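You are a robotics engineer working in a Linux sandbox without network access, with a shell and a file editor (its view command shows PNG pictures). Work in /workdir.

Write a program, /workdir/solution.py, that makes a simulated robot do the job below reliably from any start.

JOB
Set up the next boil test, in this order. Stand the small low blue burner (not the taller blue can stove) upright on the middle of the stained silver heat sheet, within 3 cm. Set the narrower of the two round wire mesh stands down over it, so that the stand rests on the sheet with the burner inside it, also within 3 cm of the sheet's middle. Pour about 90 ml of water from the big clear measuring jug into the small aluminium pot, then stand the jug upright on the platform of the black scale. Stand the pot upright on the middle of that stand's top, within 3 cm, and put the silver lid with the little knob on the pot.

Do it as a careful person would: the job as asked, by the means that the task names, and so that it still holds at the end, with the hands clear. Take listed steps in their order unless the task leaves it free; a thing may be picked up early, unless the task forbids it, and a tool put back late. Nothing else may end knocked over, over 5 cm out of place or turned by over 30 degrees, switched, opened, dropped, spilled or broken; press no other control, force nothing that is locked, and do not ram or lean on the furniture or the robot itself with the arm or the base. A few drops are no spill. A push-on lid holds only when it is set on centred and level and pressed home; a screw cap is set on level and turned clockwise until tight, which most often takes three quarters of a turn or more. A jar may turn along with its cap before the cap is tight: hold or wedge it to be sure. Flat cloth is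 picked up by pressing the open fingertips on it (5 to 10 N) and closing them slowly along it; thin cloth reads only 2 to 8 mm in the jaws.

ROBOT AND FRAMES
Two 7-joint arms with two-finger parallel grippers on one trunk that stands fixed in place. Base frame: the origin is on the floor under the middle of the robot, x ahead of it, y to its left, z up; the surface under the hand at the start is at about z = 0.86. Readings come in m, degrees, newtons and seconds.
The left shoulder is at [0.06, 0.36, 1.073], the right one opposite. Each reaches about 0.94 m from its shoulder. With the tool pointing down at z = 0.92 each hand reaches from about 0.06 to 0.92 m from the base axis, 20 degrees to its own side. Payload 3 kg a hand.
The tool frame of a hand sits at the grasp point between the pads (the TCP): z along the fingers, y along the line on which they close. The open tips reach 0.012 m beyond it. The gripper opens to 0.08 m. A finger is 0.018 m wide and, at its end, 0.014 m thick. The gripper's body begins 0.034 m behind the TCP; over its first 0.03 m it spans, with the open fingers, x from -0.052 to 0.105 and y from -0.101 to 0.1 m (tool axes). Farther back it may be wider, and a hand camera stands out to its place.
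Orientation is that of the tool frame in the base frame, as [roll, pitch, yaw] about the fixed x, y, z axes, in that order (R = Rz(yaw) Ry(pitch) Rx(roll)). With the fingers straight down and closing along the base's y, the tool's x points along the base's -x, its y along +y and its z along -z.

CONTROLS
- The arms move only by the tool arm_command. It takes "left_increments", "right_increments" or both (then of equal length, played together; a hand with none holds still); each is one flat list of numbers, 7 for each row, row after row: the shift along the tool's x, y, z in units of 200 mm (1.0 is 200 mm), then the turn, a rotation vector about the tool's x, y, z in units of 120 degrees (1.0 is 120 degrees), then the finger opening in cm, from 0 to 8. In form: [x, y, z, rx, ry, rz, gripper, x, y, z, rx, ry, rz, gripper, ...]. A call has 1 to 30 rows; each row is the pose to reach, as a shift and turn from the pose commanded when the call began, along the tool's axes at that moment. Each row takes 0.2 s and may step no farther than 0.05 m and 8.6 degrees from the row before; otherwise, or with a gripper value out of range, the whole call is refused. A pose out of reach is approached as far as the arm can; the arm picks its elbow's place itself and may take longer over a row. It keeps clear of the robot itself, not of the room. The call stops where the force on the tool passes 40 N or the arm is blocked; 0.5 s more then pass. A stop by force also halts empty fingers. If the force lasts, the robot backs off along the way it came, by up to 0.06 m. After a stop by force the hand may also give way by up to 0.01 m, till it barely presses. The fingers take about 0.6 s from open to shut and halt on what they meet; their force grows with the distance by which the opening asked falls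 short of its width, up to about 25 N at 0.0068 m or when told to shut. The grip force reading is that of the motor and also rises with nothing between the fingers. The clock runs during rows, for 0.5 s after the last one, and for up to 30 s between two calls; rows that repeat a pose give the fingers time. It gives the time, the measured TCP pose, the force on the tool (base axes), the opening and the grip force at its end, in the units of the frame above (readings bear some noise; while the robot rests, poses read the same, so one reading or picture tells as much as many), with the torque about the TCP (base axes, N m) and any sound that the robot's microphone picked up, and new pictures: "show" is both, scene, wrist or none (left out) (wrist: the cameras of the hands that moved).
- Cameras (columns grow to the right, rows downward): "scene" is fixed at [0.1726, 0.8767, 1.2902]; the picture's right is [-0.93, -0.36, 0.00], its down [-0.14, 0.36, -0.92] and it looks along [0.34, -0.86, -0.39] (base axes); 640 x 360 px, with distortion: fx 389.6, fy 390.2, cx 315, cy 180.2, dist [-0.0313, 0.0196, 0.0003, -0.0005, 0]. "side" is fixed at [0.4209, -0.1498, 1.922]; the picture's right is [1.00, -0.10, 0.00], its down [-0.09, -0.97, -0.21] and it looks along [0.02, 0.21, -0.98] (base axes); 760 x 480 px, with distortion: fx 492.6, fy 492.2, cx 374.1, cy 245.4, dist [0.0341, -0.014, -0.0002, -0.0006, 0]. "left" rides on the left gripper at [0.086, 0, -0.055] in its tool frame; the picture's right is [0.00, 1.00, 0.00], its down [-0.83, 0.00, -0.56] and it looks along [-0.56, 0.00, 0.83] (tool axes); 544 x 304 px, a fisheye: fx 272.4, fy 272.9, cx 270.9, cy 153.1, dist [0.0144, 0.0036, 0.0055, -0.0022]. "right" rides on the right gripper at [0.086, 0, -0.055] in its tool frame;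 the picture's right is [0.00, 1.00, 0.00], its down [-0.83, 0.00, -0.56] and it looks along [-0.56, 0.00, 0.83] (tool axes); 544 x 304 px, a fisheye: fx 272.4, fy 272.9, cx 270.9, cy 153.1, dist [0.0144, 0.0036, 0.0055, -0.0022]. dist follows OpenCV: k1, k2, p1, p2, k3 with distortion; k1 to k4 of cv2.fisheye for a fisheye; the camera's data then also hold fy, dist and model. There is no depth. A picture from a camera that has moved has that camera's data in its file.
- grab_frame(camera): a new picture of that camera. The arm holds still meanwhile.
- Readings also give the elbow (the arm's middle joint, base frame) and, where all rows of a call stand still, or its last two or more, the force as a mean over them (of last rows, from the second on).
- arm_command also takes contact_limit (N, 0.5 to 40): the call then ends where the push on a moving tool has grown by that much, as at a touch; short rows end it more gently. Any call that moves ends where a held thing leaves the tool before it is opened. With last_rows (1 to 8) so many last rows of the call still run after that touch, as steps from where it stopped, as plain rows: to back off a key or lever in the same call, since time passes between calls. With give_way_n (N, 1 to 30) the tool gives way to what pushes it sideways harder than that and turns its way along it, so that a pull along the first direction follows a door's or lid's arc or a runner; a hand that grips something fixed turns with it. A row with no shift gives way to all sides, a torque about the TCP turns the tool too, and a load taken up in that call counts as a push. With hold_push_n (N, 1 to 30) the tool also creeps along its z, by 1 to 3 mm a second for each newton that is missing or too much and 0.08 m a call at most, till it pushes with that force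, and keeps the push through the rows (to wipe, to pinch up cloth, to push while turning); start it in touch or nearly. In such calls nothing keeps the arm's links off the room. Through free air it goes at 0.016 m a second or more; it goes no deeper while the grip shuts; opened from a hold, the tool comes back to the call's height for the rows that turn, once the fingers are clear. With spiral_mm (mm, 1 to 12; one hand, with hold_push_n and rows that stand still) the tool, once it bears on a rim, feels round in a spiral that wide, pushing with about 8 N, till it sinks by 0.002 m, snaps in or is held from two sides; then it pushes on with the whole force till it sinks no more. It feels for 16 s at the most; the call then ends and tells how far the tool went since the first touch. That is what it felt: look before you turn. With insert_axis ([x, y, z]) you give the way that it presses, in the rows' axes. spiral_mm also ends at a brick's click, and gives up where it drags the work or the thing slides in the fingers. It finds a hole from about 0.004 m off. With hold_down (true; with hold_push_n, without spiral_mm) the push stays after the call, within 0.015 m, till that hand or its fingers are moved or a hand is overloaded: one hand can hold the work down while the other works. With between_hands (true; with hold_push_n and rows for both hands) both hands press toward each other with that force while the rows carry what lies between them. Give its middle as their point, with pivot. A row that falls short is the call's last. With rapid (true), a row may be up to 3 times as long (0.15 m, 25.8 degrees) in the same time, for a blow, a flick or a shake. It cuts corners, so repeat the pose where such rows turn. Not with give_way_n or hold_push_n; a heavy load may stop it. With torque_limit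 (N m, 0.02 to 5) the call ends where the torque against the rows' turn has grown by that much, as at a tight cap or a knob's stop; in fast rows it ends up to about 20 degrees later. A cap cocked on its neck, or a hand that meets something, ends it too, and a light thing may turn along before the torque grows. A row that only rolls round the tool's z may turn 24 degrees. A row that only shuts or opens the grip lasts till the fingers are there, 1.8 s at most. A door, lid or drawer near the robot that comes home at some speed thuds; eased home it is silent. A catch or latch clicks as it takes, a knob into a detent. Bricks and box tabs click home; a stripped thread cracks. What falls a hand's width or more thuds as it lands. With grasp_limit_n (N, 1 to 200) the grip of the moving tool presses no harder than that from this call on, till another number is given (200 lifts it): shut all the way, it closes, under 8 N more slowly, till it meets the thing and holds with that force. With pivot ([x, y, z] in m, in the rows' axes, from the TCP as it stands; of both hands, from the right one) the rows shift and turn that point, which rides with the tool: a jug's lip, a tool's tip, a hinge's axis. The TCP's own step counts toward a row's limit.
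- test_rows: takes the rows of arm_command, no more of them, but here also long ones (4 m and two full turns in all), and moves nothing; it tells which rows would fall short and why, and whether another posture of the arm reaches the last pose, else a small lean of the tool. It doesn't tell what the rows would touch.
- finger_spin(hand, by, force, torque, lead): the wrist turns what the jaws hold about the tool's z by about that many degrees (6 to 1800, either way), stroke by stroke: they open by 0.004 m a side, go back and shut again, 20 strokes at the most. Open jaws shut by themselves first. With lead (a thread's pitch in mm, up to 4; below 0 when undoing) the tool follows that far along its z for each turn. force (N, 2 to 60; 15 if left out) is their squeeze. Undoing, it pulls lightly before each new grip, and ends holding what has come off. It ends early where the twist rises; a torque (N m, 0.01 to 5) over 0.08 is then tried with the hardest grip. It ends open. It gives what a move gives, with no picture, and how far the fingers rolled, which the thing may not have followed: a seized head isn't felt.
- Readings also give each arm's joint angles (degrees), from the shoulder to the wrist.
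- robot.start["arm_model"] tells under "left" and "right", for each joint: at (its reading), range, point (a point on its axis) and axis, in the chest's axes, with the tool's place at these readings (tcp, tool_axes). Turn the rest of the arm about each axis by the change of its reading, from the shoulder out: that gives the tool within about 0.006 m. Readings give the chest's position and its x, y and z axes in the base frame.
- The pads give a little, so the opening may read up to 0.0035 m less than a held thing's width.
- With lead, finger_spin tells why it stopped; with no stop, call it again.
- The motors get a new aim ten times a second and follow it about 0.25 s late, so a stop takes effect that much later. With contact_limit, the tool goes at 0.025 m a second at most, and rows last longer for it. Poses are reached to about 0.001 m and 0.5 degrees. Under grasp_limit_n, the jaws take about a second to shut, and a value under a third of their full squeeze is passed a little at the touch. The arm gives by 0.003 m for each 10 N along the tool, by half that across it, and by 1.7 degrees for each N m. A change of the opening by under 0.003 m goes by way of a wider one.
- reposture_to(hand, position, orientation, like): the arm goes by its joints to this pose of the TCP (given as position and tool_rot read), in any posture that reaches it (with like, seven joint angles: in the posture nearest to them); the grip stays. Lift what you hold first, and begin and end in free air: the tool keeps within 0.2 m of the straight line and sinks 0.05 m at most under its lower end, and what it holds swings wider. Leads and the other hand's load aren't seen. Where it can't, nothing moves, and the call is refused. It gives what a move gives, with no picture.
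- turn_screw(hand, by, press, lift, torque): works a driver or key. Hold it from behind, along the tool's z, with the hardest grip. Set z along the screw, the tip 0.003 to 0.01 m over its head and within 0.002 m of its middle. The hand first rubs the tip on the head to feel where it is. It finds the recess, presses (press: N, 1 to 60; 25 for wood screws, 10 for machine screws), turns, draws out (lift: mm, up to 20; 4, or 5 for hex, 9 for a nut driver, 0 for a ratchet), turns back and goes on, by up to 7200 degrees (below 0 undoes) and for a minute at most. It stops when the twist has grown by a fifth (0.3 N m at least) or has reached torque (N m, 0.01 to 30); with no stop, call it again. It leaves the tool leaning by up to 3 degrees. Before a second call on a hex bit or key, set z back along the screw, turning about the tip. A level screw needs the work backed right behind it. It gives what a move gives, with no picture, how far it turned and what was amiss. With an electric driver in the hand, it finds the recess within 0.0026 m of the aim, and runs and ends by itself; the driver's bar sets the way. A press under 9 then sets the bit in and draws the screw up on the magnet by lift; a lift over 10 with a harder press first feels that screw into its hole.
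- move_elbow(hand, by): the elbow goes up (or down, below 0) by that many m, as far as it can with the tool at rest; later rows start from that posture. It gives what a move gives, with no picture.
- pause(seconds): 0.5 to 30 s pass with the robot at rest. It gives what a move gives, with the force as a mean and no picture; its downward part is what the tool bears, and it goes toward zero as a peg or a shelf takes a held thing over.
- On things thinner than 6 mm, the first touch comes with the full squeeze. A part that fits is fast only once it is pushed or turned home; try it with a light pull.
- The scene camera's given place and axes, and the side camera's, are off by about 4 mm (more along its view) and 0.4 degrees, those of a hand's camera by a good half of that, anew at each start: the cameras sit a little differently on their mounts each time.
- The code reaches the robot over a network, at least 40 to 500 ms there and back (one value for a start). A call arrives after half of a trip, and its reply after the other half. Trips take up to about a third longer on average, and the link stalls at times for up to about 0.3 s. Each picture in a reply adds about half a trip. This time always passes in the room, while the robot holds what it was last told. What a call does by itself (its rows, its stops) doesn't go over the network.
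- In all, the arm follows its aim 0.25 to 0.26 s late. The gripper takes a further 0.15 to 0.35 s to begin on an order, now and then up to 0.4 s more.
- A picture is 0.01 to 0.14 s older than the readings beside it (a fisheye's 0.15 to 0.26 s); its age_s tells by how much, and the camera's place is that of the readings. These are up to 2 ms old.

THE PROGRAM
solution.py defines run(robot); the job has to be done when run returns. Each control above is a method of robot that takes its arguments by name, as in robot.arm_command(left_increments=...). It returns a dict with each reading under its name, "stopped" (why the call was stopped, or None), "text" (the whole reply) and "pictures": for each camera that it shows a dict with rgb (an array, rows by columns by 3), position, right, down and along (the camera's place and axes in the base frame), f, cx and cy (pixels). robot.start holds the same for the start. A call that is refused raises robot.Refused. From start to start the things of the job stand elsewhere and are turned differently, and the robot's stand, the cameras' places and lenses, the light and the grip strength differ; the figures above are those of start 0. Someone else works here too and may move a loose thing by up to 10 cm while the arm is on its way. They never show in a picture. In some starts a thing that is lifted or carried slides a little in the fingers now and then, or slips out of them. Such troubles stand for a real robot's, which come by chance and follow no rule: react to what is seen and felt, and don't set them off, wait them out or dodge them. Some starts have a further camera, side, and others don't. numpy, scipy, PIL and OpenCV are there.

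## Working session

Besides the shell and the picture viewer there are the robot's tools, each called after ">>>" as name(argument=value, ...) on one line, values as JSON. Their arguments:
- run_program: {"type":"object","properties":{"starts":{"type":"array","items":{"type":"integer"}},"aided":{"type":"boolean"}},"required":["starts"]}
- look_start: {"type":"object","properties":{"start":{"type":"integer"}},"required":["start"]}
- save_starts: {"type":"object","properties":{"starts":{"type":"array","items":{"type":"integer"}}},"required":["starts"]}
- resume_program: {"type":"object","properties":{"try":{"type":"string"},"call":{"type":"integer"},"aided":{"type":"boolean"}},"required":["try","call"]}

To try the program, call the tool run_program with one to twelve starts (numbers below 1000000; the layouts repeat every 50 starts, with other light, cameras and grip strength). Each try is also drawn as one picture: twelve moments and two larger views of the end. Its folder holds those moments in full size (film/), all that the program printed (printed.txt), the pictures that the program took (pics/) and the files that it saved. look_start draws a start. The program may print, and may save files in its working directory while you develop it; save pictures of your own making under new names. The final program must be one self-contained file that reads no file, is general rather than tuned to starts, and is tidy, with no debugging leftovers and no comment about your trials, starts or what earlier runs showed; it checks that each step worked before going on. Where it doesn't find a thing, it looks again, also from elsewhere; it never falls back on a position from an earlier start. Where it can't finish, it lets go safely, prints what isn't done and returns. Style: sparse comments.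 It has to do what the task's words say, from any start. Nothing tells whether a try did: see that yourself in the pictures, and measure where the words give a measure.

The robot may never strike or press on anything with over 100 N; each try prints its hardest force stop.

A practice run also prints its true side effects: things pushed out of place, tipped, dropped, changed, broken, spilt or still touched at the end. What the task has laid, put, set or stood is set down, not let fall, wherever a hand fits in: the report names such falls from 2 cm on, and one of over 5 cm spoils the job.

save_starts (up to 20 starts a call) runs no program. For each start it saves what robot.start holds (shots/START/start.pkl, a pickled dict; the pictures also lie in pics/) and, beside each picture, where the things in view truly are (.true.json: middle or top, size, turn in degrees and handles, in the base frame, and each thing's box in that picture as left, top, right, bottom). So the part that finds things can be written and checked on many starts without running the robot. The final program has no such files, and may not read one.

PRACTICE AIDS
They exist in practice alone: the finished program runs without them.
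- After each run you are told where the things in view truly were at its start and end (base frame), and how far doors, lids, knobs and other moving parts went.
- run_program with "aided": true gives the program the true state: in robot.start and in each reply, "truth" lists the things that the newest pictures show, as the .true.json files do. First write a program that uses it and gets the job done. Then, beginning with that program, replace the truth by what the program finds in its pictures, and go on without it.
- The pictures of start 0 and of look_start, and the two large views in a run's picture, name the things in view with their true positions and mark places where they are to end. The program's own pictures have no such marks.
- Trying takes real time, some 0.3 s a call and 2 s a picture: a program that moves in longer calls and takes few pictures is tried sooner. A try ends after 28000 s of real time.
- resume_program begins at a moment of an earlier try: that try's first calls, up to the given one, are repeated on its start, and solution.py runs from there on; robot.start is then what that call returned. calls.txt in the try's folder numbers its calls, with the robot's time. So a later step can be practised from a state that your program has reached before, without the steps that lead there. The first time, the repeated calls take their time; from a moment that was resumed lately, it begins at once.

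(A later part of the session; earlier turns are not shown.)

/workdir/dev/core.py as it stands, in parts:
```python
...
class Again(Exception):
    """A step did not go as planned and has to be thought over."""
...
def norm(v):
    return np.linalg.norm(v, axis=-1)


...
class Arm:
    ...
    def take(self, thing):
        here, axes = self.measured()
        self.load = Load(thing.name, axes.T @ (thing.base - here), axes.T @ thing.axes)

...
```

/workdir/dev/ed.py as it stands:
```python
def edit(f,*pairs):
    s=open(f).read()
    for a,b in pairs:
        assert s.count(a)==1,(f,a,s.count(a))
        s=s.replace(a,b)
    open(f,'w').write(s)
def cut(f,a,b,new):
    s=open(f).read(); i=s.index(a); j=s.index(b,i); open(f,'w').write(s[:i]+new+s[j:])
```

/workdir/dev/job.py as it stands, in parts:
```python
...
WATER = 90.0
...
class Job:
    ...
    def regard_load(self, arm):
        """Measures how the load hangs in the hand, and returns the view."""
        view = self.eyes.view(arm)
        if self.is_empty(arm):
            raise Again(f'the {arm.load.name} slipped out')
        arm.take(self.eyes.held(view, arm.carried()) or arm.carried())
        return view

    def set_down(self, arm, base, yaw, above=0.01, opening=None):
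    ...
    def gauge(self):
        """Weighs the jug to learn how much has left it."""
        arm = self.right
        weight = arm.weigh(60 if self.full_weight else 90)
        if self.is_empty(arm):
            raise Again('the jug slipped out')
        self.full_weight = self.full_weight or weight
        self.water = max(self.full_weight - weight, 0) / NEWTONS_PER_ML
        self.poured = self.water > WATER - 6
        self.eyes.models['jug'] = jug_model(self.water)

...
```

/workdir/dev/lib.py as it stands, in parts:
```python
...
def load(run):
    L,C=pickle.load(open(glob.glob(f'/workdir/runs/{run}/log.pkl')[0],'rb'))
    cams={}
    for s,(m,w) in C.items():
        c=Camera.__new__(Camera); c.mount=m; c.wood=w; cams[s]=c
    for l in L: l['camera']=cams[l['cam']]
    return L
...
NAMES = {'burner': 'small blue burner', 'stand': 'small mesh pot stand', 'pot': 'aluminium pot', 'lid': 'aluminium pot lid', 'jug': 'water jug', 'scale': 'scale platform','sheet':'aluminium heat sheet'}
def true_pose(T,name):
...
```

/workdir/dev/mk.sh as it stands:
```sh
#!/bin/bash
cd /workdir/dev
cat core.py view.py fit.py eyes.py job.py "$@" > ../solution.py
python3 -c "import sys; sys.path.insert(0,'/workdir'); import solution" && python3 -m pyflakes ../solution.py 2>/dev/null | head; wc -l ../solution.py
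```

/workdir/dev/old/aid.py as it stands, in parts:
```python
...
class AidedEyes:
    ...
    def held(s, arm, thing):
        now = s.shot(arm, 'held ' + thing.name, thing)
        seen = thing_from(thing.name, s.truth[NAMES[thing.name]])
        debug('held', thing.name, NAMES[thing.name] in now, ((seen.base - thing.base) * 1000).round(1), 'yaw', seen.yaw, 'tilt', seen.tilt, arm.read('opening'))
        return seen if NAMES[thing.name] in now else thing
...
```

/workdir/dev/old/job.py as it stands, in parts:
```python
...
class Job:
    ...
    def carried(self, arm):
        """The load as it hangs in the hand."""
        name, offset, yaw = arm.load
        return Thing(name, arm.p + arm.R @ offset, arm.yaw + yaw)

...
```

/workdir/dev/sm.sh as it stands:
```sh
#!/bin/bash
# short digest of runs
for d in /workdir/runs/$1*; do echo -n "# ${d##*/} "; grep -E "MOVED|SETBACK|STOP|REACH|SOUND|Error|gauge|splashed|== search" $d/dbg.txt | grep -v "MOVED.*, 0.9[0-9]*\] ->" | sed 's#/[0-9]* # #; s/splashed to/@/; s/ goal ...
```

```bash
cd /workdir/dev; python3 - <<'E'
from lib import *
for run in ('031_start86','028_start79'):
    last=None
    for k,kw,r in pickle.load(open(f'/workdir/runs/{run}/calls.pkl','rb')):
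        if r.get('time',0)>540 and r.get('truth') and 'left_position' in r:
            T={x['name']:x for x in r['truth']}
            s=[(T[NAMES[n]]['centre'],T[NAMES[n]].get('tilt')) if NAMES[n] in T else None for n in ('stand','pot','lid')]
            if s[:2]!=last or 'hold_push_n' in kw: print(r['time'],k[:5],len(kw.get('left_increments',[]))//7,r['left_position'],r['left_wrist_force'],s,(r['stopped'] or '')[:10])
            last=s[:2]
    print()
# stand shift during the lid step in all recent runs
out=[]
for f in sorted(sum((glob.glob(f'/workdir/runs/{r}*/calls.pkl') for r in ('024','025','026','027','028','031','032')),[])):
    prev=None
    for k,kw,r in pickle.load(open(f,'rb')):
        T={x['name']:x for x in r.get('truth') or []}
        if NAMES['stand'] in T and NAMES['pot'] in T:
            cur=[np.array(T[NAMES[n]]['centre']) for n in ('stand','pot')]
            if 'hold_push_n' in kw and prev: out.append((round(1e3*norm(cur[0]-prev[0])),round(1e3*norm(cur[1]-prev[1]))))
            prev=cur
print(sorted(out))
E
```

```text
541.5 arm_c 0 [0.359, 0.419, 1.1607] [1.0, -0.2, 0.4] [([0.684, 0.127, 0.88], 0), ([0.632, 0.012, 0.891], 0), ([0.461, 0.136, 0.87], 0)] 
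577.8 arm_c 6 [0.6256, 0.0134, 0.904] [-0.7, -0.3, 0.7] [([0.684, 0.127, 0.88], 0), ([0.632, 0.013, 0.891], 0), ([0.461, 0.136, 0.87], 0)] 
579.4 arm_c 5 [0.6264, 0.0149, 0.9188] [-0.2, -0.3, -1.6] [([0.684, 0.127, 0.88], 0), ([0.633, 0.014, 0.906], 0), ([0.461, 0.136, 0.87], 0)] 
582.6 arm_c 4 [0.6268, 0.0141, 0.9552] [0.5, -0.2, -1.4] [([0.684, 0.127, 0.88], 0), ([0.634, 0.014, 0.942], 0), ([0.461, 0.136, 0.87], 0)] 
584.4 arm_c 6 [0.6934, 0.0516, 0.9614] [0.3, 0.1, -2.1] [([0.684, 0.127, 0.88], 0), ([0.7, 0.051, 0.948], 0), ([0.461, 0.136, 0.87], 0)] 
588.8 arm_c 6 [0.6795, 0.1235, 0.9597] [-0.7, -1.9, 2.5] [([0.683, 0.138, 0.88], 0), ([0.683, 0.124, 0.927], 0), ([0.461, 0.136, 0.87], 0)] 
591.9 arm_c 4 [0.6856, 0.1227, 0.9679] [0.6, 1.0, -1.8] [([0.684, 0.139, 0.88], 0), ([0.688, 0.123, 0.936], 1), ([0.461, 0.136, 0.87], 0)] 
593.1 arm_c 3 [0.6877, 0.1257, 0.9688] [1.1, 0.4, -0.9] [([0.684, 0.139, 0.88], 0), ([0.691, 0.127, 0.937], 1), ([0.461, 0.136, 0.87], 0)] 
595.0 arm_c 11 [0.6877, 0.1251, 0.9598] [-0.7, -0.6, 0.0] [([0.684, 0.139, 0.88], 0), ([0.69, 0.126, 0.928], 1), ([0.461, 0.136, 0.87], 0)] stopped in
597.1 arm_c 6 [0.6877, 0.1251, 0.9598] [0.4, -0.4, 0.1] [([0.684, 0.139, 0.88], 0), ([0.69, 0.127, 0.928], 0), ([0.461, 0.136, 0.87], 0)] 
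656.8 arm_c 30 [0.6854, 0.1294, 0.9798] [-1.1, -0.9, 2.5] [([0.683, 0.139, 0.88], 0), ([0.69, 0.129, 0.927], 0), ([0.685, 0.129, 0.966], 4)] 
658.9 arm_c 6 [0.6845, 0.1293, 0.9793] [1.0, 0.6, 0.6] [([0.683, 0.139, 0.88], 0), ([0.69, 0.129, 0.928], 0), ([0.685, 0.129, 0.966], 2)] 

541.5 arm_c 0 [0.3615, 0.4212, 1.1592] [0.1, 0.6, -0.4] [([0.686, 0.078, 0.88], 0), ([0.629, -0.037, 0.891], 0), ([0.362, 0.276, 0.87], 0)] 
570.9 arm_c 6 [0.6243, -0.0362, 0.9037] [0.7, 0.8, -0.6] [([0.686, 0.078, 0.88], 0), ([0.63, -0.036, 0.891], 0), ([0.362, 0.276, 0.87], 0)] 
572.7 arm_c 5 [0.6243, -0.0355, 0.9183] [0.4, 0.0, -0.3] [([0.686, 0.078, 0.88], 0), ([0.63, -0.036, 0.906], 0), ([0.362, 0.276, 0.87], 0)] 
574.0 pause 0 [0.6241, -0.0355, 0.9181] [-0.4, 0.6, -2.0] [([0.686, 0.078, 0.88], 0), ([0.629, -0.036, 0.905], 0), ([0.362, 0.276, 0.87], 0)] 
577.3 arm_c 4 [0.6238, -0.0355, 0.9551] [0.5, -0.2, -2.2] [([0.686, 0.078, 0.88], 0), ([0.629, -0.035, 0.942], 0), ([0.362, 0.276, 0.87], 0)] 
579.4 arm_c 6 [0.6928, 0.0037, 0.9598] [0.2, -0.1, -1.1] [([0.686, 0.078, 0.88], 0), ([0.698, 0.004, 0.947], 0), ([0.362, 0.276, 0.87], 0)] 
580.7 pause 0 [0.693, 0.0034, 0.9603] [0.1, 0.1, -0.5] [([0.686, 0.078, 0.88], 0), ([0.698, 0.003, 0.948], 0), ([0.362, 0.276, 0.87], 0)] 
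584.7 arm_c 6 [0.6849, 0.0769, 0.9562] [0.4, 0.6, -0.7] [([0.686, 0.078, 0.88], 0), ([0.69, 0.077, 0.943], 0), ([0.362, 0.276, 0.87], 0)] 
589.1 arm_c 3 [0.6849, 0.0767, 0.9502] [-0.8, 0.2, -1.3] [([0.686, 0.078, 0.88], 0), ([0.69, 0.077, 0.937], 0), ([0.362, 0.276, 0.87], 0)] 
590.5 arm_c 3 [0.686, 0.0767, 0.9504] [0.4, 0.7, -0.9] [([0.686, 0.078, 0.88], 0), ([0.691, 0.077, 0.938], 0), ([0.362, 0.276, 0.87], 0)] 
592.6 arm_c 11 [0.6864, 0.0768, 0.9403] [1.0, 1.1, 0.4] [([0.686, 0.078, 0.88], 0), ([0.692, 0.077, 0.928], 0), ([0.362, 0.276, 0.87], 0)] stopped in
653.8 arm_c 30 [0.6852, 0.0786, 0.9783] [-0.3, -0.1, 2.9] [([0.686, 0.082, 0.88], 0), ([0.69, 0.079, 0.927], 0), ([0.684, 0.079, 0.966], 3)] 
656.2 arm_c 6 [0.6852, 0.0786, 0.9784] [-0.3, 0.4, -0.6] [([0.686, 0.082, 0.88], 0), ([0.69, 0.079, 0.928], 0), ([0.684, 0.079, 0.966], 3)] 

[(0, 2), (0, 2), (0, 2), (0, 2), (0, 4), (1, 0), (1, 1), (1, 1), (1, 1), (1, 1), (1, 1), (1, 2), (1, 2), (1, 2), (1, 2), (1, 2), (1, 2), (1, 2), (1, 2), (1, 2), (1, 2), (1, 2), (1, 3), (1, 3), (1, 3), (1, 3), (1, 3), (1, 3), (2, 1), (2, 1), (2, 1), (2, 1), (2, 2), (2, 2), (2, 3), (3, 1), (3, 1), (3, 2), (3, 2), (3, 2), (3, 2), (3, 2), (3, 3), (4, 2), (4, 2), (4, 3), (5, 2)]
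```

```bash
cd /workdir/dev; cat > m3.py <<'E'
from lib import *
for f in sorted(sum((glob.glob(f'/workdir/runs/{r}*/log.pkl') for r in sys.argv[1:]),[])):
    L,_=pickle.load(open(f,'rb')); prev=None; out=[]
    for e in L:
        if e['load']:
            n,p=e['load']; s=e['state']; h=e['cam']
            R=Rotation.from_euler('xyz',s[h+'_tool_rot'],degrees=True).as_matrix()
            est=(R.T@(p[:3]-s[h+'_position']))[2]
            tru=(R.T@(true_pose(e['truth'],n)[:3]-s[h+'_position']))[2] if NAMES[n] in e['now'] else np.nan
            if prev and prev[0]==n and 'hold' not in e['tag'].split('<')[1]:
                if abs(tru-prev[2])>0.004 or abs(est-prev[1])>0.005: out.append(f"{n}@{e['t']:.0f} {e['tag'].split('<')[1]} true {1e3*(tru-prev[2]):.0f} est {1e3*(est-prev[1]):.0f}")
            prev=(n,est,tru)
        else: prev=None
    if out: print(f.split('/')[-2],out)
E
python3 m3.py 023 024 025 026 027 028 029 030 031 032
```

```text
023_start81 ['pot@547 peek true 56 est -0', 'pot@551 set_down true -5 est -0']
024_start30 ['pot@110 set_down true 1 est 8']
024_start32 ['burner@151 look true 5 est 1']
024_start37 ['pot@109 set_down true 4 est -1']
025_start52 ['pot@122 set_down true 8 est -0']
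027_start54 ['pot@633 look true 3 est 14']
028_start62 ['pot@550 look true 5 est -1', 'pot@554 set_down true 1 est 7']
028_start66 ['pot@632 set_down true 7 est -1']
028_start77 ['pot@113 set_down true 0 est 9', 'burner@160 look true 5 est 0', 'burner@164 set_down true 0 est 5']
031_start86 ['pot@590 set_down true 19 est 0']
```

```bash
cd /workdir/dev; python3 - <<'E'
from ed import *
edit('job.py',
("""        arm.take(self.eyes.held(view, arm.carried()) or arm.carried())
        return view
""", """        thought = arm.carried()
        seen = self.eyes.held(view, thought) or thought
        arm.take(seen)
        if seen.base[2] < thought.base[2] - 0.01:
            raise Again(f'the {seen.name} has slid down in the fingers')
        return view
"""),
("self.water > WATER - 6", "self.water > WATER - 8"))
E
awk 'length>120' job.py; sed -n '/== place_pot/,/== place_lid/p' ../runs/027_start54/dbg.txt | cut -c1-130 | grep -v " pic " | head -20; ./mk.sh aid.py
```

```text
600/1269 == place_pot
611/1287   fit pot 0.77 shift [ 0.9 -0.3  0. ] err [-0.9  0.4  0.3] -9d tilt 0 
616/1297   fit pot 0.74 shift [ 0.1 -0.2  0. ] err [-0.8  0.2  0.3] -9d tilt 0 
623/1309 fingers 0 0.0622 None
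626/1320   fit pot 0.27 shift [-1.9  1.8  3. ] err [-2.2 -0.6 18.4] -11d tilt 0 
626/1321   fit pot 0.66 shift [ 0.3  3.2 -3.3] err [-0.1  0.8  1.2] -11d tilt 0 
626/1321   fit pot 0.56 shift [3.5 1.5 3.6] err [ 3.1 -0.8 -2.9] -11d tilt 0 
626/1321   fit pot 0.65 shift [  2.5   1.4 -17.3] err [0.3 0.8 1.2] -11d tilt 0 [ 0.2 -0.6]
633/1339   fit pot 0.53 shift [-0.2  0.8 -2.8] err [-0.  2.  1.] -12d tilt 3 
633/1339   fit pot 0.50 shift [0.2 0.5 7.7] err [0.4 1.7 0.5] -12d tilt 3 
633/1339   fit pot 0.26 shift [-1.  -0.8  1.3] err [ -0.8   0.4 -16.9] -12d tilt 3 
633/1339   fit pot 0.67 shift [-2.9 -2.6  0.2] err [-2.9 -0.6  1.2] -12d tilt 3 [-2.2  2.1]
633/1340   fit stand 0.58 shift [-0.7  0.6  0. ] err [-0.4  0.2  0.3] 3d tilt 0 
633/1340 set_down pot [734.6 178.2 899. ] -25
637/1351   fit pot 0.67 shift [0.1 0.5 0.6] err [-2.4  0.8  1.7] -12d tilt 1 
637/1352   fit pot 0.60 shift [ 0.1  0.5 11.5] err [-2.4  0.8  1.7] -12d tilt 1 
637/1352   fit pot 0.30 shift [ 1.7 -1.4  1.5] err [ -0.8  -1.1 -19.3] -12d tilt 1 
637/1352   fit pot 0.68 shift [ 0.8 -0.3 -0.3] err [-1.7  0.5  1.4] -12d tilt 1 [-0.2 -0.4]
644/1366 fingers 0.08 0.0797 None
647/1373   fit pot 0.62 shift [ 2.8 -0.7  0. ] err [-0.5  0.1  0.3] -12d tilt 0 
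1356 ../solution.py
```

>>> run_program(starts=[86,54,87,88,89,100,112,118,131,116], aided=true)

```text
start 86: the program ran to its end; ended at 601 s after 218 calls; force stops 0; side effects: none; picture: runs/033_start86/film.png
truly, at the start (base frame, m): small blue burner middle [0.477, 0.281, 0.871], turned 49.0 degrees; aluminium heat sheet middle [0.694, 0.129, 0.861], turned -90.0 degrees; small mesh pot stand middle [0.739, 0.168, 0.88], turned -62.0 degrees; water jug middle [0.394, -0.03, 0.932], turned -152.0 degrees; aluminium pot middle [0.711, 0.063, 0.891], turned -90.0 degrees; scale platform top [0.512, -0.32, 0.878], turned -90.0 degrees; small mesh pot stand top top [0.739, 0.168, 0.898], turned -90.0 degrees; aluminium pot lid middle [0.461, 0.136, 0.87], turned -84.0 degrees; scale power button middle [0.432, -0.277, 0.876], slid to -0.0 (shut 0.0, open 0.002); black digital scale middle [0.49, -0.32, 0.869], turned -90.0 degrees; scale tare button middle [0.432, -0.363, 0.876], slid to -0.0 (shut 0.0, open 0.002); square mesh trivet middle [0.695, 0.395, 0.861], turned -82.0 degrees; white bottle cap middle [0.74, -0.245, 0.867], turned -90.0 degrees; enamel mug middle [0.7, -0.37, 0.9], turned -120.0 degrees; thermometer probe middle [0.856, 0.022, 0.981], turned -90.0 degrees
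truly, at the end (base frame, m): small blue burner middle [0.686, 0.127, 0.873], turned 49.0 degrees; aluminium heat sheet middle [0.694, 0.129, 0.861], turned -90.0 degrees; small mesh pot stand middle [0.686, 0.128, 0.88], turned -63.0 degrees; water jug middle [0.512, -0.305, 0.95], turned 91.0 degrees; aluminium pot middle [0.69, 0.127, 0.928], turned -89.0 degrees; scale platform top [0.512, -0.32, 0.878], turned -90.0 degrees; small mesh pot stand top top [0.686, 0.128, 0.898], turned -91.0 degrees; aluminium pot lid middle [0.681, 0.129, 0.967], turned -85.0 degrees; scale tare button middle [0.432, -0.363, 0.876], slid to -0.0 (shut 0.0, open 0.002); scale power button middle [0.432, -0.277, 0.876], slid to -0.0 (shut 0.0, open 0.002); black digital scale middle [0.49, -0.32, 0.869], turned -90.0 degrees; teaspoon middle [0.605, -0.4, 0.867], turned -87.0 degrees; lighter trigger middle [0.617, 0.59, 0.881], slid to -0.0 (shut 0.0, open 0.003); sponge middle [0.64, -0.565, 0.876]; green long lighter middle [0.619, 0.563, 0.87], turned -86.0 degrees; enamel mug middle [0.7, -0.37, 0.9], turned -120.0 degrees
truly, parts that move: scale power button slides from 0 (shut) to 2 (open) mm: -0 at the start, -0 to -0 on the way, -0 at the end; scale tare button slides from 0 (shut) to 2 (open) mm: -0 at the start, -0 to -0 on the way, -0 at the end; lighter trigger slides from 0 (shut) to 3 (open) mm: -0 at the start, -0 to -0 on the way, -0 at the end; kit bin lid turns from 0 (shut) to 110 (open) degrees: -0 at the start, -0 to -0 on the way, -0 at the end
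Trying again: the jug has slid down in the fingers
The boil test is set up.
Water poured, by weight: 88 ml
601/1478 end water 88.2 setbacks ['the jug has slid down in the fingers ']

start 54: the program ran to its end; ended at 685 s after 275 calls; force stops 0; side effects: none; picture: runs/033_start54/film.png
truly, at the start (base frame, m): small blue burner middle [0.562, 0.327, 0.871], turned -104.0 degrees; aluminium heat sheet middle [0.744, 0.179, 0.861], turned -90.0 degrees; small mesh pot stand middle [0.789, 0.218, 0.88], turned -62.0 degrees; water jug middle [0.492, -0.008, 0.932], turned 127.0 degrees; aluminium pot middle [0.761, 0.113, 0.891], turned -90.0 degrees; scale platform top [0.562, -0.27, 0.878], turned -90.0 degrees; small mesh pot stand top top [0.789, 0.218, 0.898], turned -90.0 degrees; aluminium pot lid middle [0.573, 0.445, 0.87], turned -150.0 degrees; scale power button middle [0.482, -0.227, 0.876], slid to -0.0 (shut 0.0, open 0.002); black digital scale middle [0.54, -0.27, 0.869], turned -90.0 degrees; scale tare button middle [0.482, -0.313, 0.876], slid to -0.0 (shut 0.0, open 0.002); enamel mug middle [0.75, -0.32, 0.9], turned -120.0 degrees; white bottle cap middle [0.79, -0.195, 0.867], turned -90.0 degrees; teaspoon middle [0.655, -0.35, 0.867], turned -87.0 degrees; thermometer probe middle [0.906, 0.072, 0.981], turned -90.0 degrees
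truly, at the end (base frame, m): small blue burner middle [0.736, 0.178, 0.873], turned -101.0 degrees; aluminium heat sheet middle [0.744, 0.179, 0.861], turned -90.0 degrees; small mesh pot stand middle [0.736, 0.177, 0.88], turned -64.0 degrees; water jug middle [0.557, -0.256, 0.95], turned 106.0 degrees; aluminium pot middle [0.74, 0.171, 0.928], turned -127.0 degrees; scale platform top [0.562, -0.27, 0.878], turned -90.0 degrees; small mesh pot stand top top [0.736, 0.177, 0.898], turned -92.0 degrees; aluminium pot lid middle [0.735, 0.174, 0.966], turned -144.0 degrees; scale tare button middle [0.482, -0.313, 0.876], slid to -0.0 (shut 0.0, open 0.002); scale power button middle [0.482, -0.227, 0.876], slid to -0.0 (shut 0.0, open 0.002); black digital scale middle [0.54, -0.27, 0.869], turned -90.0 degrees; teaspoon middle [0.655, -0.35, 0.867], turned -87.0 degrees; sponge middle [0.69, -0.515, 0.876]
truly, parts that move: scale power button slides from 0 (shut) to 2 (open) mm: -0 at the start, -0 to -0 on the way, -0 at the end; scale tare button slides from 0 (shut) to 2 (open) mm: -0 at the start, -0 to -0 on the way, -0 at the end; kit bin lid turns from 0 (shut) to 110 (open) degrees: -0 at the start, -0 to -0 on the way, -0 at the end; lighter trigger slides from 0 (shut) to 3 (open) mm: -0 at the start, -0 to -0 on the way, -0 at the end; stopwatch start button slides from 0 (shut) to 2 (open) mm: -0 at the start, -0 to -0 on the way, -0 at the end; stopwatch reset button slides from 0 (shut) to 2 (open) mm: -0 at the start, -0 to -0 on the way, -0 at the end
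Trying again: the pot is not where it was
Stopped: the pot cannot be found
Not done: the pot on the stand; finding the pot again
Water poured, by weight: 85 ml
685/1658 end water 84.9 setbacks ['the pot is not where it was ']

start 87: the program ran to its end; ended at 668 s after 218 calls; force stops 0; side effects: none; picture: runs/033_start87/film.png
truly, at the start (base frame, m): small blue burner middle [0.367, 0.144, 0.871], turned -108.0 degrees; aluminium heat sheet middle [0.694, 0.229, 0.861], turned -90.0 degrees; small mesh pot stand middle [0.739, 0.268, 0.88], turned -62.0 degrees; water jug middle [0.402, -0.071, 0.932], turned -5.0 degrees; aluminium pot middle [0.711, 0.163, 0.891], turned -90.0 degrees; scale platform top [0.512, -0.22, 0.878], turned -90.0 degrees; small mesh pot stand top top [0.739, 0.268, 0.898], turned -90.0 degrees; aluminium pot lid middle [0.524, 0.531, 0.87], turned 58.0 degrees; thermometer probe middle [0.856, 0.122, 0.981], turned -90.0 degrees; white bottle cap middle [0.74, -0.145, 0.867], turned -90.0 degrees; enamel mug middle [0.7, -0.27, 0.9], turned -120.0 degrees; kit bin lid middle [0.938, -0.025, 1.023], turned to -0.0 degrees (shut 0.0, open 110.0); black digital scale middle [0.49, -0.22, 0.869], turned -90.0 degrees; scale power button middle [0.432, -0.177, 0.876], slid to -0.0 (shut 0.0, open 0.002); thermometer power button middle [0.847, -0.185, 0.888], slid to -0.0 (shut 0.0, open 0.002); braided probe lead middle [0.863, 0.112, 0.937]
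truly, at the end (base frame, m): small blue burner middle [0.684, 0.228, 0.873], turned -107.0 degrees; aluminium heat sheet middle [0.694, 0.229, 0.861], turned -90.0 degrees; small mesh pot stand middle [0.684, 0.229, 0.88], turned -62.0 degrees; water jug middle [0.507, -0.205, 0.95], turned 119.0 degrees; aluminium pot middle [0.689, 0.229, 0.928], turned -89.0 degrees; scale platform top [0.512, -0.22, 0.878], turned -90.0 degrees; small mesh pot stand top top [0.684, 0.229, 0.898], turned -90.0 degrees; aluminium pot lid middle [0.683, 0.228, 0.966], turned 59.0 degrees; scale tare button middle [0.432, -0.263, 0.876], slid to -0.0 (shut 0.0, open 0.002); black digital scale middle [0.49, -0.22, 0.869], turned -90.0 degrees; scale power button middle [0.432, -0.177, 0.876], slid to -0.0 (shut 0.0, open 0.002); teaspoon middle [0.605, -0.3, 0.867], turned -87.0 degrees; sponge middle [0.64, -0.465, 0.876]
truly, parts that move: kit bin lid turns from 0 (shut) to 110 (open) degrees: -0 at the start, -0 to -0 on the way, -0 at the end; scale power button slides from 0 (shut) to 2 (open) mm: -0 at the start, -0 to -0 on the way, -0 at the end; thermometer power button slides from 0 (shut) to 2 (open) mm: -0 at the start, -0 to -0 on the way, -0 at the end; scale tare button slides from 0 (shut) to 2 (open) mm: -0 at the start, -0 to -0 on the way, -0 at the end; lighter trigger slides from 0 (shut) to 3 (open) mm: -0 at the start, -0 to -0 on the way, -0 at the end; stopwatch start button slides from 0 (shut) to 2 (open) mm: -0 at the start, -0 to -0 on the way, -0 at the end; stopwatch reset button slides from 0 (shut) to 2 (open) mm: -0 at the start, -0 to -0 on the way, -0 at the end
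The boil test is set up.
Water poured, by weight: 98 ml
668/1612 end water 97.9 setbacks []

start 88: the program ran to its end; ended at 697 s after 226 calls; force stops 0; side effects: none; picture: runs/033_start88/film.png
truly, at the start (base frame, m): small blue burner middle [0.486, 0.241, 0.871], turned -2.0 degrees; aluminium heat sheet middle [0.694, 0.179, 0.861], turned -90.0 degrees; small mesh pot stand middle [0.739, 0.218, 0.88], turned -62.0 degrees; water jug middle [0.409, -0.089, 0.932], turned 102.0 degrees; aluminium pot middle [0.711, 0.113, 0.891], turned -90.0 degrees; scale platform top [0.512, -0.27, 0.878], turned -90.0 degrees; small mesh pot stand top top [0.739, 0.218, 0.898], turned -90.0 degrees; aluminium pot lid middle [0.349, 0.118, 0.87], turned -45.0 degrees; thermometer probe middle [0.856, 0.072, 0.981], turned -90.0 degrees; kit bin lid middle [0.938, -0.075, 1.023], turned to -0.0 degrees (shut 0.0, open 110.0); white bottle cap middle [0.74, -0.195, 0.867], turned -90.0 degrees; enamel mug middle [0.7, -0.32, 0.9], turned -120.0 degrees; braided probe lead middle [0.863, 0.062, 0.937]; clear water bottle middle [0.852, 0.079, 0.958], turned -90.0 degrees; thermometer power button middle [0.847, -0.235, 0.888], slid to -0.0 (shut 0.0, open 0.002); dark weighing dish middle [0.853, -0.032, 0.875], turned -90.0 degrees
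truly, at the end (base frame, m): small blue burner middle [0.685, 0.178, 0.873], turned -2.0 degrees; aluminium heat sheet middle [0.694, 0.179, 0.861], turned -90.0 degrees; small mesh pot stand middle [0.685, 0.18, 0.88], turned -62.0 degrees; water jug middle [0.513, -0.256, 0.95], turned 86.0 degrees; aluminium pot middle [0.691, 0.18, 0.928], turned -90.0 degrees; scale platform top [0.512, -0.27, 0.878], turned -90.0 degrees; small mesh pot stand top top [0.685, 0.18, 0.898], turned -90.0 degrees; aluminium pot lid middle [0.686, 0.179, 0.966], turned -45.0 degrees; scale tare button middle [0.432, -0.313, 0.876], slid to -0.0 (shut 0.0, open 0.002); scale power button middle [0.432, -0.227, 0.876], slid to -0.0 (shut 0.0, open 0.002); black digital scale middle [0.49, -0.27, 0.869], turned -90.0 degrees; teaspoon middle [0.605, -0.35, 0.867], turned -87.0 degrees; sponge middle [0.64, -0.515, 0.876]; lighter trigger middle [0.617, 0.64, 0.881], slid to -0.0 (shut 0.0, open 0.003); square mesh trivet middle [0.695, 0.445, 0.861], turned -82.0 degrees; enamel mug middle [0.7, -0.32, 0.9], turned -120.0 degrees
truly, parts that move: kit bin lid turns from 0 (shut) to 110 (open) degrees: -0 at the start, -0 to -0 on the way, -0 at the end; thermometer power button slides from 0 (shut) to 2 (open) mm: -0 at the start, -0 to -0 on the way, -0 at the end; scale power button slides from 0 (shut) to 2 (open) mm: -0 at the start, -0 to -0 on the way, -0 at the end; scale tare button slides from 0 (shut) to 2 (open) mm: -0 at the start, -0 to -0 on the way, -0 at the end; lighter trigger slides from 0 (shut) to 3 (open) mm: -0 at the start, -0 to -0 on the way, -0 at the end
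Trying again: the jug has slid down in the fingers
The boil test is set up.
Water poured, by weight: 84 ml
697/1702 end water 83.6 setbacks ['the jug has slid down in the fingers ']

start 89: the program ran to its end; ended at 627 s after 233 calls; force stops 0; side effects: none; picture: runs/033_start89/film.png
truly, at the start (base frame, m): small blue burner middle [0.335, 0.037, 0.871], turned 95.0 degrees; aluminium heat sheet middle [0.694, 0.179, 0.861], turned -90.0 degrees; small mesh pot stand middle [0.739, 0.218, 0.88], turned -62.0 degrees; water jug middle [0.473, -0.046, 0.932], turned 180.0 degrees; aluminium pot middle [0.711, 0.113, 0.891], turned -90.0 degrees; scale platform top [0.512, -0.27, 0.878], turned -90.0 degrees; small mesh pot stand top top [0.739, 0.218, 0.898], turned -90.0 degrees; aluminium pot lid middle [0.355, 0.444, 0.87], turned -120.0 degrees; enamel mug middle [0.7, -0.32, 0.9], turned -120.0 degrees; white bottle cap middle [0.74, -0.195, 0.867], turned -90.0 degrees; kit bin lid middle [0.938, -0.075, 1.023], turned to -0.0 degrees (shut 0.0, open 110.0); black digital scale middle [0.49, -0.27, 0.869], turned -90.0 degrees; thermometer probe middle [0.856, 0.072, 0.981], turned -90.0 degrees; scale power button middle [0.432, -0.227, 0.876], slid to -0.0 (shut 0.0, open 0.002); teaspoon middle [0.605, -0.35, 0.867], turned -87.0 degrees; thermometer power button middle [0.847, -0.235, 0.888], slid to -0.0 (shut 0.0, open 0.002)
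truly, at the end (base frame, m): small blue burner middle [0.687, 0.178, 0.873], turned 100.0 degrees; aluminium heat sheet middle [0.694, 0.179, 0.861], turned -90.0 degrees; small mesh pot stand middle [0.687, 0.177, 0.88], turned -64.0 degrees; water jug middle [0.511, -0.255, 0.95], turned 101.0 degrees; aluminium pot middle [0.692, 0.177, 0.928], turned -92.0 degrees; scale platform top [0.512, -0.27, 0.878], turned -90.0 degrees; small mesh pot stand top top [0.687, 0.177, 0.898], turned -92.0 degrees; aluminium pot lid middle [0.686, 0.177, 0.966], turned -120.0 degrees; scale tare button middle [0.432, -0.313, 0.876], slid to -0.0 (shut 0.0, open 0.002); scale power button middle [0.432, -0.227, 0.876], slid to -0.0 (shut 0.0, open 0.002); black digital scale middle [0.49, -0.27, 0.869], turned -90.0 degrees; teaspoon middle [0.605, -0.35, 0.867], turned -87.0 degrees; sponge middle [0.64, -0.515, 0.876]; lighter trigger middle [0.617, 0.64, 0.881], slid to -0.0 (shut 0.0, open 0.003); square mesh trivet middle [0.695, 0.445, 0.861], turned -82.0 degrees; enamel mug middle [0.7, -0.32, 0.9], turned -120.0 degrees
truly, parts that move: kit bin lid turns from 0 (shut) to 110 (open) degrees: -0 at the start, -0 to -0 on the way, -0 at the end; scale power button slides from 0 (shut) to 2 (open) mm: -0 at the start, -0 to -0 on the way, -0 at the end; thermometer power button slides from 0 (shut) to 2 (open) mm: -0 at the start, -0 to -0 on the way, -0 at the end; scale tare button slides from 0 (shut) to 2 (open) mm: -0 at the start, -0 to -0 on the way, -0 at the end; lighter trigger slides from 0 (shut) to 3 (open) mm: -0 at the start, -0 to -0 on the way, -0 at the end; stopwatch start button slides from 0 (shut) to 2 (open) mm: -0 at the start, -0 to -0 on the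 way, -0 at the end
Trying again: the pot has moved
The boil test is set up.
Water poured, by weight: 87 ml
627/1613 end water 87.3 setbacks ['the pot has moved ']

start 100: the program ran to its end; ended at 625 s after 213 calls; force stops 0; side effects: none; picture: runs/033_start100/film.png
truly, at the start (base frame, m): small blue burner middle [0.442, 0.072, 0.871], turned -154.0 degrees; aluminium heat sheet middle [0.694, 0.179, 0.861], turned -90.0 degrees; small mesh pot stand middle [0.739, 0.218, 0.88], turned -62.0 degrees; water jug middle [0.54, -0.127, 0.932], turned 0.0 degrees; aluminium pot middle [0.711, 0.113, 0.891], turned -90.0 degrees; scale platform top [0.512, -0.27, 0.878], turned -90.0 degrees; small mesh pot stand top top [0.739, 0.218, 0.898], turned -90.0 degrees; aluminium pot lid middle [0.382, 0.411, 0.87], turned 106.0 degrees; black digital scale middle [0.49, -0.27, 0.869], turned -90.0 degrees; enamel mug middle [0.7, -0.32, 0.9], turned -120.0 degrees; scale power button middle [0.432, -0.227, 0.876], slid to -0.0 (shut 0.0, open 0.002); white bottle cap middle [0.74, -0.195, 0.867], turned -90.0 degrees; scale tare button middle [0.432, -0.313, 0.876], slid to -0.0 (shut 0.0, open 0.002); teaspoon middle [0.605, -0.35, 0.867], turned -87.0 degrees; kit bin lid middle [0.938, -0.075, 1.023], turned to -0.0 degrees (shut 0.0, open 110.0); thermometer probe middle [0.856, 0.072, 0.981], turned -90.0 degrees
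truly, at the end (base frame, m): small blue burner middle [0.684, 0.178, 0.873], turned -108.0 degrees; aluminium heat sheet middle [0.694, 0.179, 0.861], turned -90.0 degrees; small mesh pot stand middle [0.684, 0.176, 0.88], turned -63.0 degrees; water jug middle [0.506, -0.257, 0.95], turned 111.0 degrees; aluminium pot middle [0.69, 0.178, 0.928], turned -90.0 degrees; scale platform top [0.512, -0.27, 0.878], turned -90.0 degrees; small mesh pot stand top top [0.684, 0.176, 0.898], turned -91.0 degrees; aluminium pot lid middle [0.685, 0.178, 0.966], turned 106.0 degrees; scale tare button middle [0.432, -0.313, 0.876], slid to -0.0 (shut 0.0, open 0.002); scale power button middle [0.432, -0.227, 0.876], slid to -0.0 (shut 0.0, open 0.002); black digital scale middle [0.49, -0.27, 0.869], turned -90.0 degrees; teaspoon middle [0.605, -0.35, 0.867], turned -87.0 degrees; sponge middle [0.64, -0.515, 0.876]; lighter trigger middle [0.617, 0.64, 0.881], slid to -0.0 (shut 0.0, open 0.003); square mesh trivet middle [0.695, 0.445, 0.861], turned -82.0 degrees; enamel mug middle [0.7, -0.32, 0.9], turned -120.0 degrees
truly, parts that move: scale power button slides from 0 (shut) to 2 (open) mm: -0 at the start, -0 to -0 on the way, -0 at the end; scale tare button slides from 0 (shut) to 2 (open) mm: -0 at the start, -0 to -0 on the way, -0 at the end; kit bin lid turns from 0 (shut) to 110 (open) degrees: -0 at the start, -0 to -0 on the way, -0 at the end; lighter trigger slides from 0 (shut) to 3 (open) mm: -0 at the start, -0 to -0 on the way, -0 at the end; thermometer power button slides from 0 (shut) to 2 (open) mm: -0 at the start, -0 to -0 on the way, -0 at the end; stopwatch start button slides from 0 (shut) to 2 (open) mm: -0 at the start, -0 to -0 on the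 way, -0 at the end
The boil test is set up.
Water poured, by weight: 94 ml
625/1602 end water 94.0 setbacks []

start 112: the program ran to its end; ended at 624 s after 212 calls; force stops 0; side effects: none; picture: runs/033_start112/film.png
truly, at the start (base frame, m): small blue burner middle [0.481, 0.278, 0.871], turned 82.0 degrees; aluminium heat sheet middle [0.694, 0.18, 0.861], turned -90.0 degrees; small mesh pot stand middle [0.739, 0.218, 0.88], turned -62.0 degrees; water jug middle [0.393, -0.081, 0.932], turned 71.0 degrees; aluminium pot middle [0.711, 0.113, 0.891], turned -90.0 degrees; scale platform top [0.512, -0.27, 0.878], turned -90.0 degrees; small mesh pot stand top top [0.739, 0.218, 0.898], turned -90.0 degrees; aluminium pot lid middle [0.365, 0.138, 0.87], turned -30.0 degrees; square mesh trivet middle [0.695, 0.445, 0.861], turned -82.0 degrees; small measuring cup middle [0.795, 0.455, 0.88], turned -70.0 degrees; lighter trigger middle [0.617, 0.64, 0.881], slid to -0.0 (shut 0.0, open 0.003); green fuel cap middle [0.875, 0.535, 0.984], turned -75.0 degrees; scale power button middle [0.432, -0.227, 0.876], slid to -0.0 (shut 0.0, open 0.002); flat brown burner middle [0.815, 0.285, 0.867], turned -30.0 degrees; green long lighter middle [0.619, 0.613, 0.87], turned -86.0 degrees; black digital scale middle [0.49, -0.27, 0.869], turned -90.0 degrees
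truly, at the end (base frame, m): small blue burner middle [0.686, 0.177, 0.873], turned 82.0 degrees; aluminium heat sheet middle [0.694, 0.18, 0.861], turned -90.0 degrees; small mesh pot stand middle [0.687, 0.178, 0.88], turned -62.0 degrees; water jug middle [0.512, -0.255, 0.95], turned 86.0 degrees; aluminium pot middle [0.693, 0.177, 0.928], turned -90.0 degrees; scale platform top [0.512, -0.27, 0.878], turned -90.0 degrees; small mesh pot stand top top [0.687, 0.178, 0.898], turned -90.0 degrees; aluminium pot lid middle [0.687, 0.177, 0.966], turned -31.0 degrees; scale tare button middle [0.432, -0.313, 0.876], slid to -0.0 (shut 0.0, open 0.002); scale power button middle [0.432, -0.227, 0.876], slid to -0.0 (shut 0.0, open 0.002); black digital scale middle [0.49, -0.27, 0.869], turned -90.0 degrees; teaspoon middle [0.605, -0.35, 0.867], turned -87.0 degrees; sponge middle [0.64, -0.515, 0.876]; lighter trigger middle [0.617, 0.64, 0.881], slid to -0.0 (shut 0.0, open 0.003); square mesh trivet middle [0.695, 0.445, 0.861], turned -82.0 degrees
truly, parts that move: lighter trigger slides from 0 (shut) to 3 (open) mm: -0 at the start, -0 to -0 on the way, -0 at the end; scale power button slides from 0 (shut) to 2 (open) mm: -0 at the start, -0 to -0 on the way, -0 at the end; scale tare button slides from 0 (shut) to 2 (open) mm: -0 at the start, -0 to -0 on the way, -0 at the end; kit bin lid turns from 0 (shut) to 110 (open) degrees: -0 at the start, -0 to -0 on the way, -0 at the end
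The boil test is set up.
Water poured, by weight: 97 ml
623/1600 end water 96.5 setbacks []

start 118: the program ran to its end; ended at 644 s after 220 calls; force stops 0; side effects: none; picture: runs/033_start118/film.png
truly, at the start (base frame, m): small blue burner middle [0.511, 0.127, 0.871], turned -43.0 degrees; aluminium heat sheet middle [0.744, 0.179, 0.861], turned -90.0 degrees; small mesh pot stand middle [0.789, 0.218, 0.88], turned -62.0 degrees; water jug middle [0.513, -0.112, 0.932], turned 178.0 degrees; aluminium pot middle [0.761, 0.113, 0.891], turned -90.0 degrees; scale platform top [0.562, -0.27, 0.878], turned -90.0 degrees; small mesh pot stand top top [0.789, 0.218, 0.898], turned -90.0 degrees; aluminium pot lid middle [0.413, 0.194, 0.87], turned -99.0 degrees; scale power button middle [0.482, -0.227, 0.876], slid to -0.0 (shut 0.0, open 0.002); black digital scale middle [0.54, -0.27, 0.869], turned -90.0 degrees; scale tare button middle [0.482, -0.313, 0.876], slid to -0.0 (shut 0.0, open 0.002); enamel mug middle [0.75, -0.32, 0.9], turned -120.0 degrees; teaspoon middle [0.655, -0.35, 0.867], turned -87.0 degrees; white bottle cap middle [0.79, -0.195, 0.867], turned -90.0 degrees
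truly, at the end (base frame, m): small blue burner middle [0.738, 0.178, 0.873], turned -34.0 degrees; aluminium heat sheet middle [0.744, 0.179, 0.861], turned -90.0 degrees; small mesh pot stand middle [0.736, 0.179, 0.88], turned -63.0 degrees; water jug middle [0.561, -0.255, 0.95], turned 92.0 degrees; aluminium pot middle [0.742, 0.183, 0.928], turned -70.0 degrees; scale platform top [0.562, -0.27, 0.878], turned -90.0 degrees; small mesh pot stand top top [0.736, 0.179, 0.898], turned -91.0 degrees; aluminium pot lid middle [0.737, 0.181, 0.966], turned -99.0 degrees; scale tare button middle [0.482, -0.313, 0.876], slid to -0.0 (shut 0.0, open 0.002); scale power button middle [0.482, -0.227, 0.876], slid to -0.0 (shut 0.0, open 0.002); black digital scale middle [0.54, -0.27, 0.869], turned -90.0 degrees; teaspoon middle [0.655, -0.35, 0.867], turned -87.0 degrees; sponge middle [0.69, -0.515, 0.876]
truly, parts that move: scale power button slides from 0 (shut) to 2 (open) mm: -0 at the start, -0 to -0 on the way, -0 at the end; scale tare button slides from 0 (shut) to 2 (open) mm: -0 at the start, -0 to -0 on the way, -0 at the end; kit bin lid turns from 0 (shut) to 110 (open) degrees: -0 at the start, -0 to -0 on the way, -0 at the end
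The boil test is set up.
Water poured, by weight: 90 ml
644/1514 end water 89.9 setbacks []

start 131: the program ran to its end; ended at 620 s after 212 calls; force stops 0; side effects: none; picture: runs/033_start131/film.png
truly, at the start (base frame, m): small blue burner middle [0.461, 0.366, 0.871], turned -5.0 degrees; aluminium heat sheet middle [0.644, 0.18, 0.861], turned -90.0 degrees; small mesh pot stand middle [0.689, 0.218, 0.88], turned -62.0 degrees; water jug middle [0.335, -0.113, 0.932], turned 165.0 degrees; aluminium pot middle [0.661, 0.113, 0.891], turned -90.0 degrees; scale platform top [0.462, -0.27, 0.878], turned -90.0 degrees; small mesh pot stand top top [0.689, 0.218, 0.898], turned -90.0 degrees; aluminium pot lid middle [0.405, 0.165, 0.87], turned 120.0 degrees; thermometer probe middle [0.806, 0.072, 0.981], turned -90.0 degrees; white bottle cap middle [0.69, -0.195, 0.867], turned -90.0 degrees; enamel mug middle [0.65, -0.32, 0.9], turned -120.0 degrees; kit bin lid middle [0.889, -0.075, 1.023], turned to -0.0 degrees (shut 0.0, open 110.0); black digital scale middle [0.44, -0.27, 0.869], turned -90.0 degrees; scale power button middle [0.382, -0.227, 0.876], slid to -0.0 (shut 0.0, open 0.002); clear water bottle middle [0.802, 0.079, 0.958], turned -90.0 degrees; braided probe lead middle [0.813, 0.062, 0.937]
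truly, at the end (base frame, m): small blue burner middle [0.633, 0.177, 0.873], turned -5.0 degrees; aluminium heat sheet middle [0.644, 0.179, 0.861], turned -90.0 degrees; small mesh pot stand middle [0.633, 0.18, 0.88], turned -63.0 degrees; water jug middle [0.459, -0.256, 0.95], turned 96.0 degrees; aluminium pot middle [0.637, 0.178, 0.928], turned -89.0 degrees; scale platform top [0.462, -0.27, 0.878], turned -90.0 degrees; small mesh pot stand top top [0.633, 0.18, 0.898], turned -91.0 degrees; aluminium pot lid middle [0.632, 0.178, 0.966], turned 121.0 degrees; scale tare button middle [0.382, -0.313, 0.876], slid to -0.0 (shut 0.0, open 0.002); black digital scale middle [0.44, -0.27, 0.869], turned -90.0 degrees; scale power button middle [0.382, -0.227, 0.876], slid to -0.0 (shut 0.0, open 0.002); teaspoon middle [0.555, -0.35, 0.867], turned -87.0 degrees; sponge middle [0.59, -0.515, 0.876]; enamel mug middle [0.65, -0.32, 0.9], turned -120.0 degrees; lighter trigger middle [0.567, 0.64, 0.881], slid to -0.0 (shut 0.0, open 0.003); square mesh trivet middle [0.645, 0.445, 0.861], turned -82.0 degrees
truly, parts that move: kit bin lid turns from 0 (shut) to 110 (open) degrees: -0 at the start, -0 to -0 on the way, -0 at the end; scale power button slides from 0 (shut) to 2 (open) mm: -0 at the start, -0 to -0 on the way, -0 at the end; scale tare button slides from 0 (shut) to 2 (open) mm: -0 at the start, -0 to -0 on the way, -0 at the end; lighter trigger slides from 0 (shut) to 3 (open) mm: -0 at the start, -0 to -0 on the way, -0 at the end; stopwatch start button slides from 0 (shut) to 2 (open) mm: -0 at the start, -0 to -0 on the way, -0 at the end
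The boil test is set up.
Water poured, by weight: 99 ml
620/1507 end water 98.9 setbacks []

start 116: the program ran to its end; ended at 627 s after 212 calls; force stops 0; side effects: none; picture: runs/033_start116/film.png
truly, at the start (base frame, m): small blue burner middle [0.478, 0.283, 0.871], turned 13.0 degrees; aluminium heat sheet middle [0.694, 0.179, 0.861], turned -90.0 degrees; small mesh pot stand middle [0.739, 0.218, 0.88], turned -62.0 degrees; water jug middle [0.466, -0.073, 0.932], turned -93.0 degrees; aluminium pot middle [0.711, 0.113, 0.891], turned -90.0 degrees; scale platform top [0.512, -0.27, 0.878], turned -90.0 degrees; small mesh pot stand top top [0.739, 0.218, 0.898], turned -90.0 degrees; aluminium pot lid middle [0.519, 0.076, 0.87], turned -84.0 degrees; thermometer probe middle [0.856, 0.072, 0.981], turned -90.0 degrees; white bottle cap middle [0.74, -0.195, 0.867], turned -90.0 degrees; kit bin lid middle [0.938, -0.075, 1.023], turned to -0.0 degrees (shut 0.0, open 110.0); enamel mug middle [0.7, -0.32, 0.9], turned -120.0 degrees; black digital scale middle [0.49, -0.27, 0.869], turned -90.0 degrees; scale power button middle [0.432, -0.227, 0.876], slid to -0.0 (shut 0.0, open 0.002); square mesh trivet middle [0.695, 0.445, 0.861], turned -82.0 degrees; braided probe lead middle [0.863, 0.062, 0.937]
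truly, at the end (base frame, m): small blue burner middle [0.686, 0.178, 0.873], turned 13.0 degrees; aluminium heat sheet middle [0.694, 0.179, 0.861], turned -90.0 degrees; small mesh pot stand middle [0.688, 0.18, 0.88], turned -62.0 degrees; water jug middle [0.512, -0.255, 0.95], turned 86.0 degrees; aluminium pot middle [0.692, 0.175, 0.928], turned -125.0 degrees; scale platform top [0.512, -0.27, 0.878], turned -90.0 degrees; small mesh pot stand top top [0.688, 0.18, 0.898], turned -90.0 degrees; aluminium pot lid middle [0.687, 0.179, 0.966], turned -84.0 degrees; scale tare button middle [0.432, -0.313, 0.876], slid to -0.0 (shut 0.0, open 0.002); scale power button middle [0.432, -0.227, 0.876], slid to -0.0 (shut 0.0, open 0.002); black digital scale middle [0.49, -0.27, 0.869], turned -90.0 degrees; teaspoon middle [0.605, -0.35, 0.867], turned -87.0 degrees; sponge middle [0.64, -0.515, 0.876]; enamel mug middle [0.7, -0.32, 0.9], turned -120.0 degrees; square mesh trivet middle [0.695, 0.445, 0.861], turned -82.0 degrees
truly, parts that move: kit bin lid turns from 0 (shut) to 110 (open) degrees: -0 at the start, -0 to -0 on the way, -0 at the end; scale power button slides from 0 (shut) to 2 (open) mm: -0 at the start, -0 to -0 on the way, -0 at the end; scale tare button slides from 0 (shut) to 2 (open) mm: -0 at the start, -0 to -0 on the way, -0 at the end; lighter trigger slides from 0 (shut) to 3 (open) mm: -0 at the start, -0 to -0 on the way, -0 at the end; thermometer power button slides from 0 (shut) to 2 (open) mm: -0 at the start, -0 to -0 on the way, -0 at the end
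The boil test is set up.
Water poured, by weight: 96 ml
627/1553 end water 95.8 setbacks []
```

```bash
cd /workdir/dev; ./sm.sh 033 100; python3 m3.py 033
```

```text
# 033_start100 332 0.0;350 @ 62.87;412 41.5;423 @ 65.46;484 94.0; lid err [-0.3  0.1  0.5] tilt 1 
# 033_start112 335 0.0;353 @ 62.85;414 40.4;426 @ 65.39;487 96.5; lid err [0.3 1.  0.5] tilt 2 
# 033_start116 342 0.0;361 @ 62.98;422 44.3;433 @ 65.49;494 95.8; lid err [ 0.6 -0.2  0.5] tilt 2 
# 033_start118 348 0.0;366 @ 62.88;428 43.5;438 @ 65.29;500 89.9; lid err [-0.9  1.1  0.5] tilt 3 
# 033_start131 331 0.0;349 @ 62.84;411 42.8;423 @ 65.63;484 98.9;616    MOVED small mesh pot stand [0.633, 0.177, 0.88] -> [0.633, 0.18, 0.88] -63.0 0; lid err [-0.7  0.8  0.5] tilt 3 
# 033_start54 330 0.0;348 @ 63.09;409 51.3;418 @ 65.04;479 84.9;600    MOVED small mesh pot stand [0.735, 0.179, 0.88] -> [0.737, 0.176, 0.88] -64.0 0;644 SETBACK the pot is not where it was ;644 == search pot; lid err [-0.2  0.6  0.5] tilt 3 
# 033_start86 225 SETBACK the jug has slid down in the fingers ;326 0.0;343 @ 62.96;404 40.3;413 @ 65.45;474 88.2; lid err [ 1.1 -0.6 -0.5] tilt 5 
# 033_start87 180    MOVED small blue burner [0.687, 0.228, 0.889] -> [0.684, 0.228, 0.873] -107.0 0;362 0.0;383 @ 63.17;445 44.9;458 @ 65.44;520 97.9; lid err [0.3 0.8 0.5] tilt 2 
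# 033_start88 334 0.0;335 SETBACK the jug has slid down in the fingers ;404 0.5;424 @ 62.9;485 39.2;497 @ 65.77;558 83.6; lid err [-0.1 -0.1  0.5] tilt 3 
# 033_start89 340 0.0;358 @ 62.99;419 38.4;429 @ 65.5;490 87.3;525 SETBACK the pot has moved ; lid err [-0.4  1.1  0.5] tilt 3 
033_start100 ['pot@106 set_down true 9 est 0']
033_start86 ['jug@327 look true -1 est 12']
033_start88 ['jug@335 look true 26 est 0', 'jug@405 look true 0 est 27']
033_start89 ['pot@112 set_down true 4 est -0', 'stand@196 look true 5 est -0']
```

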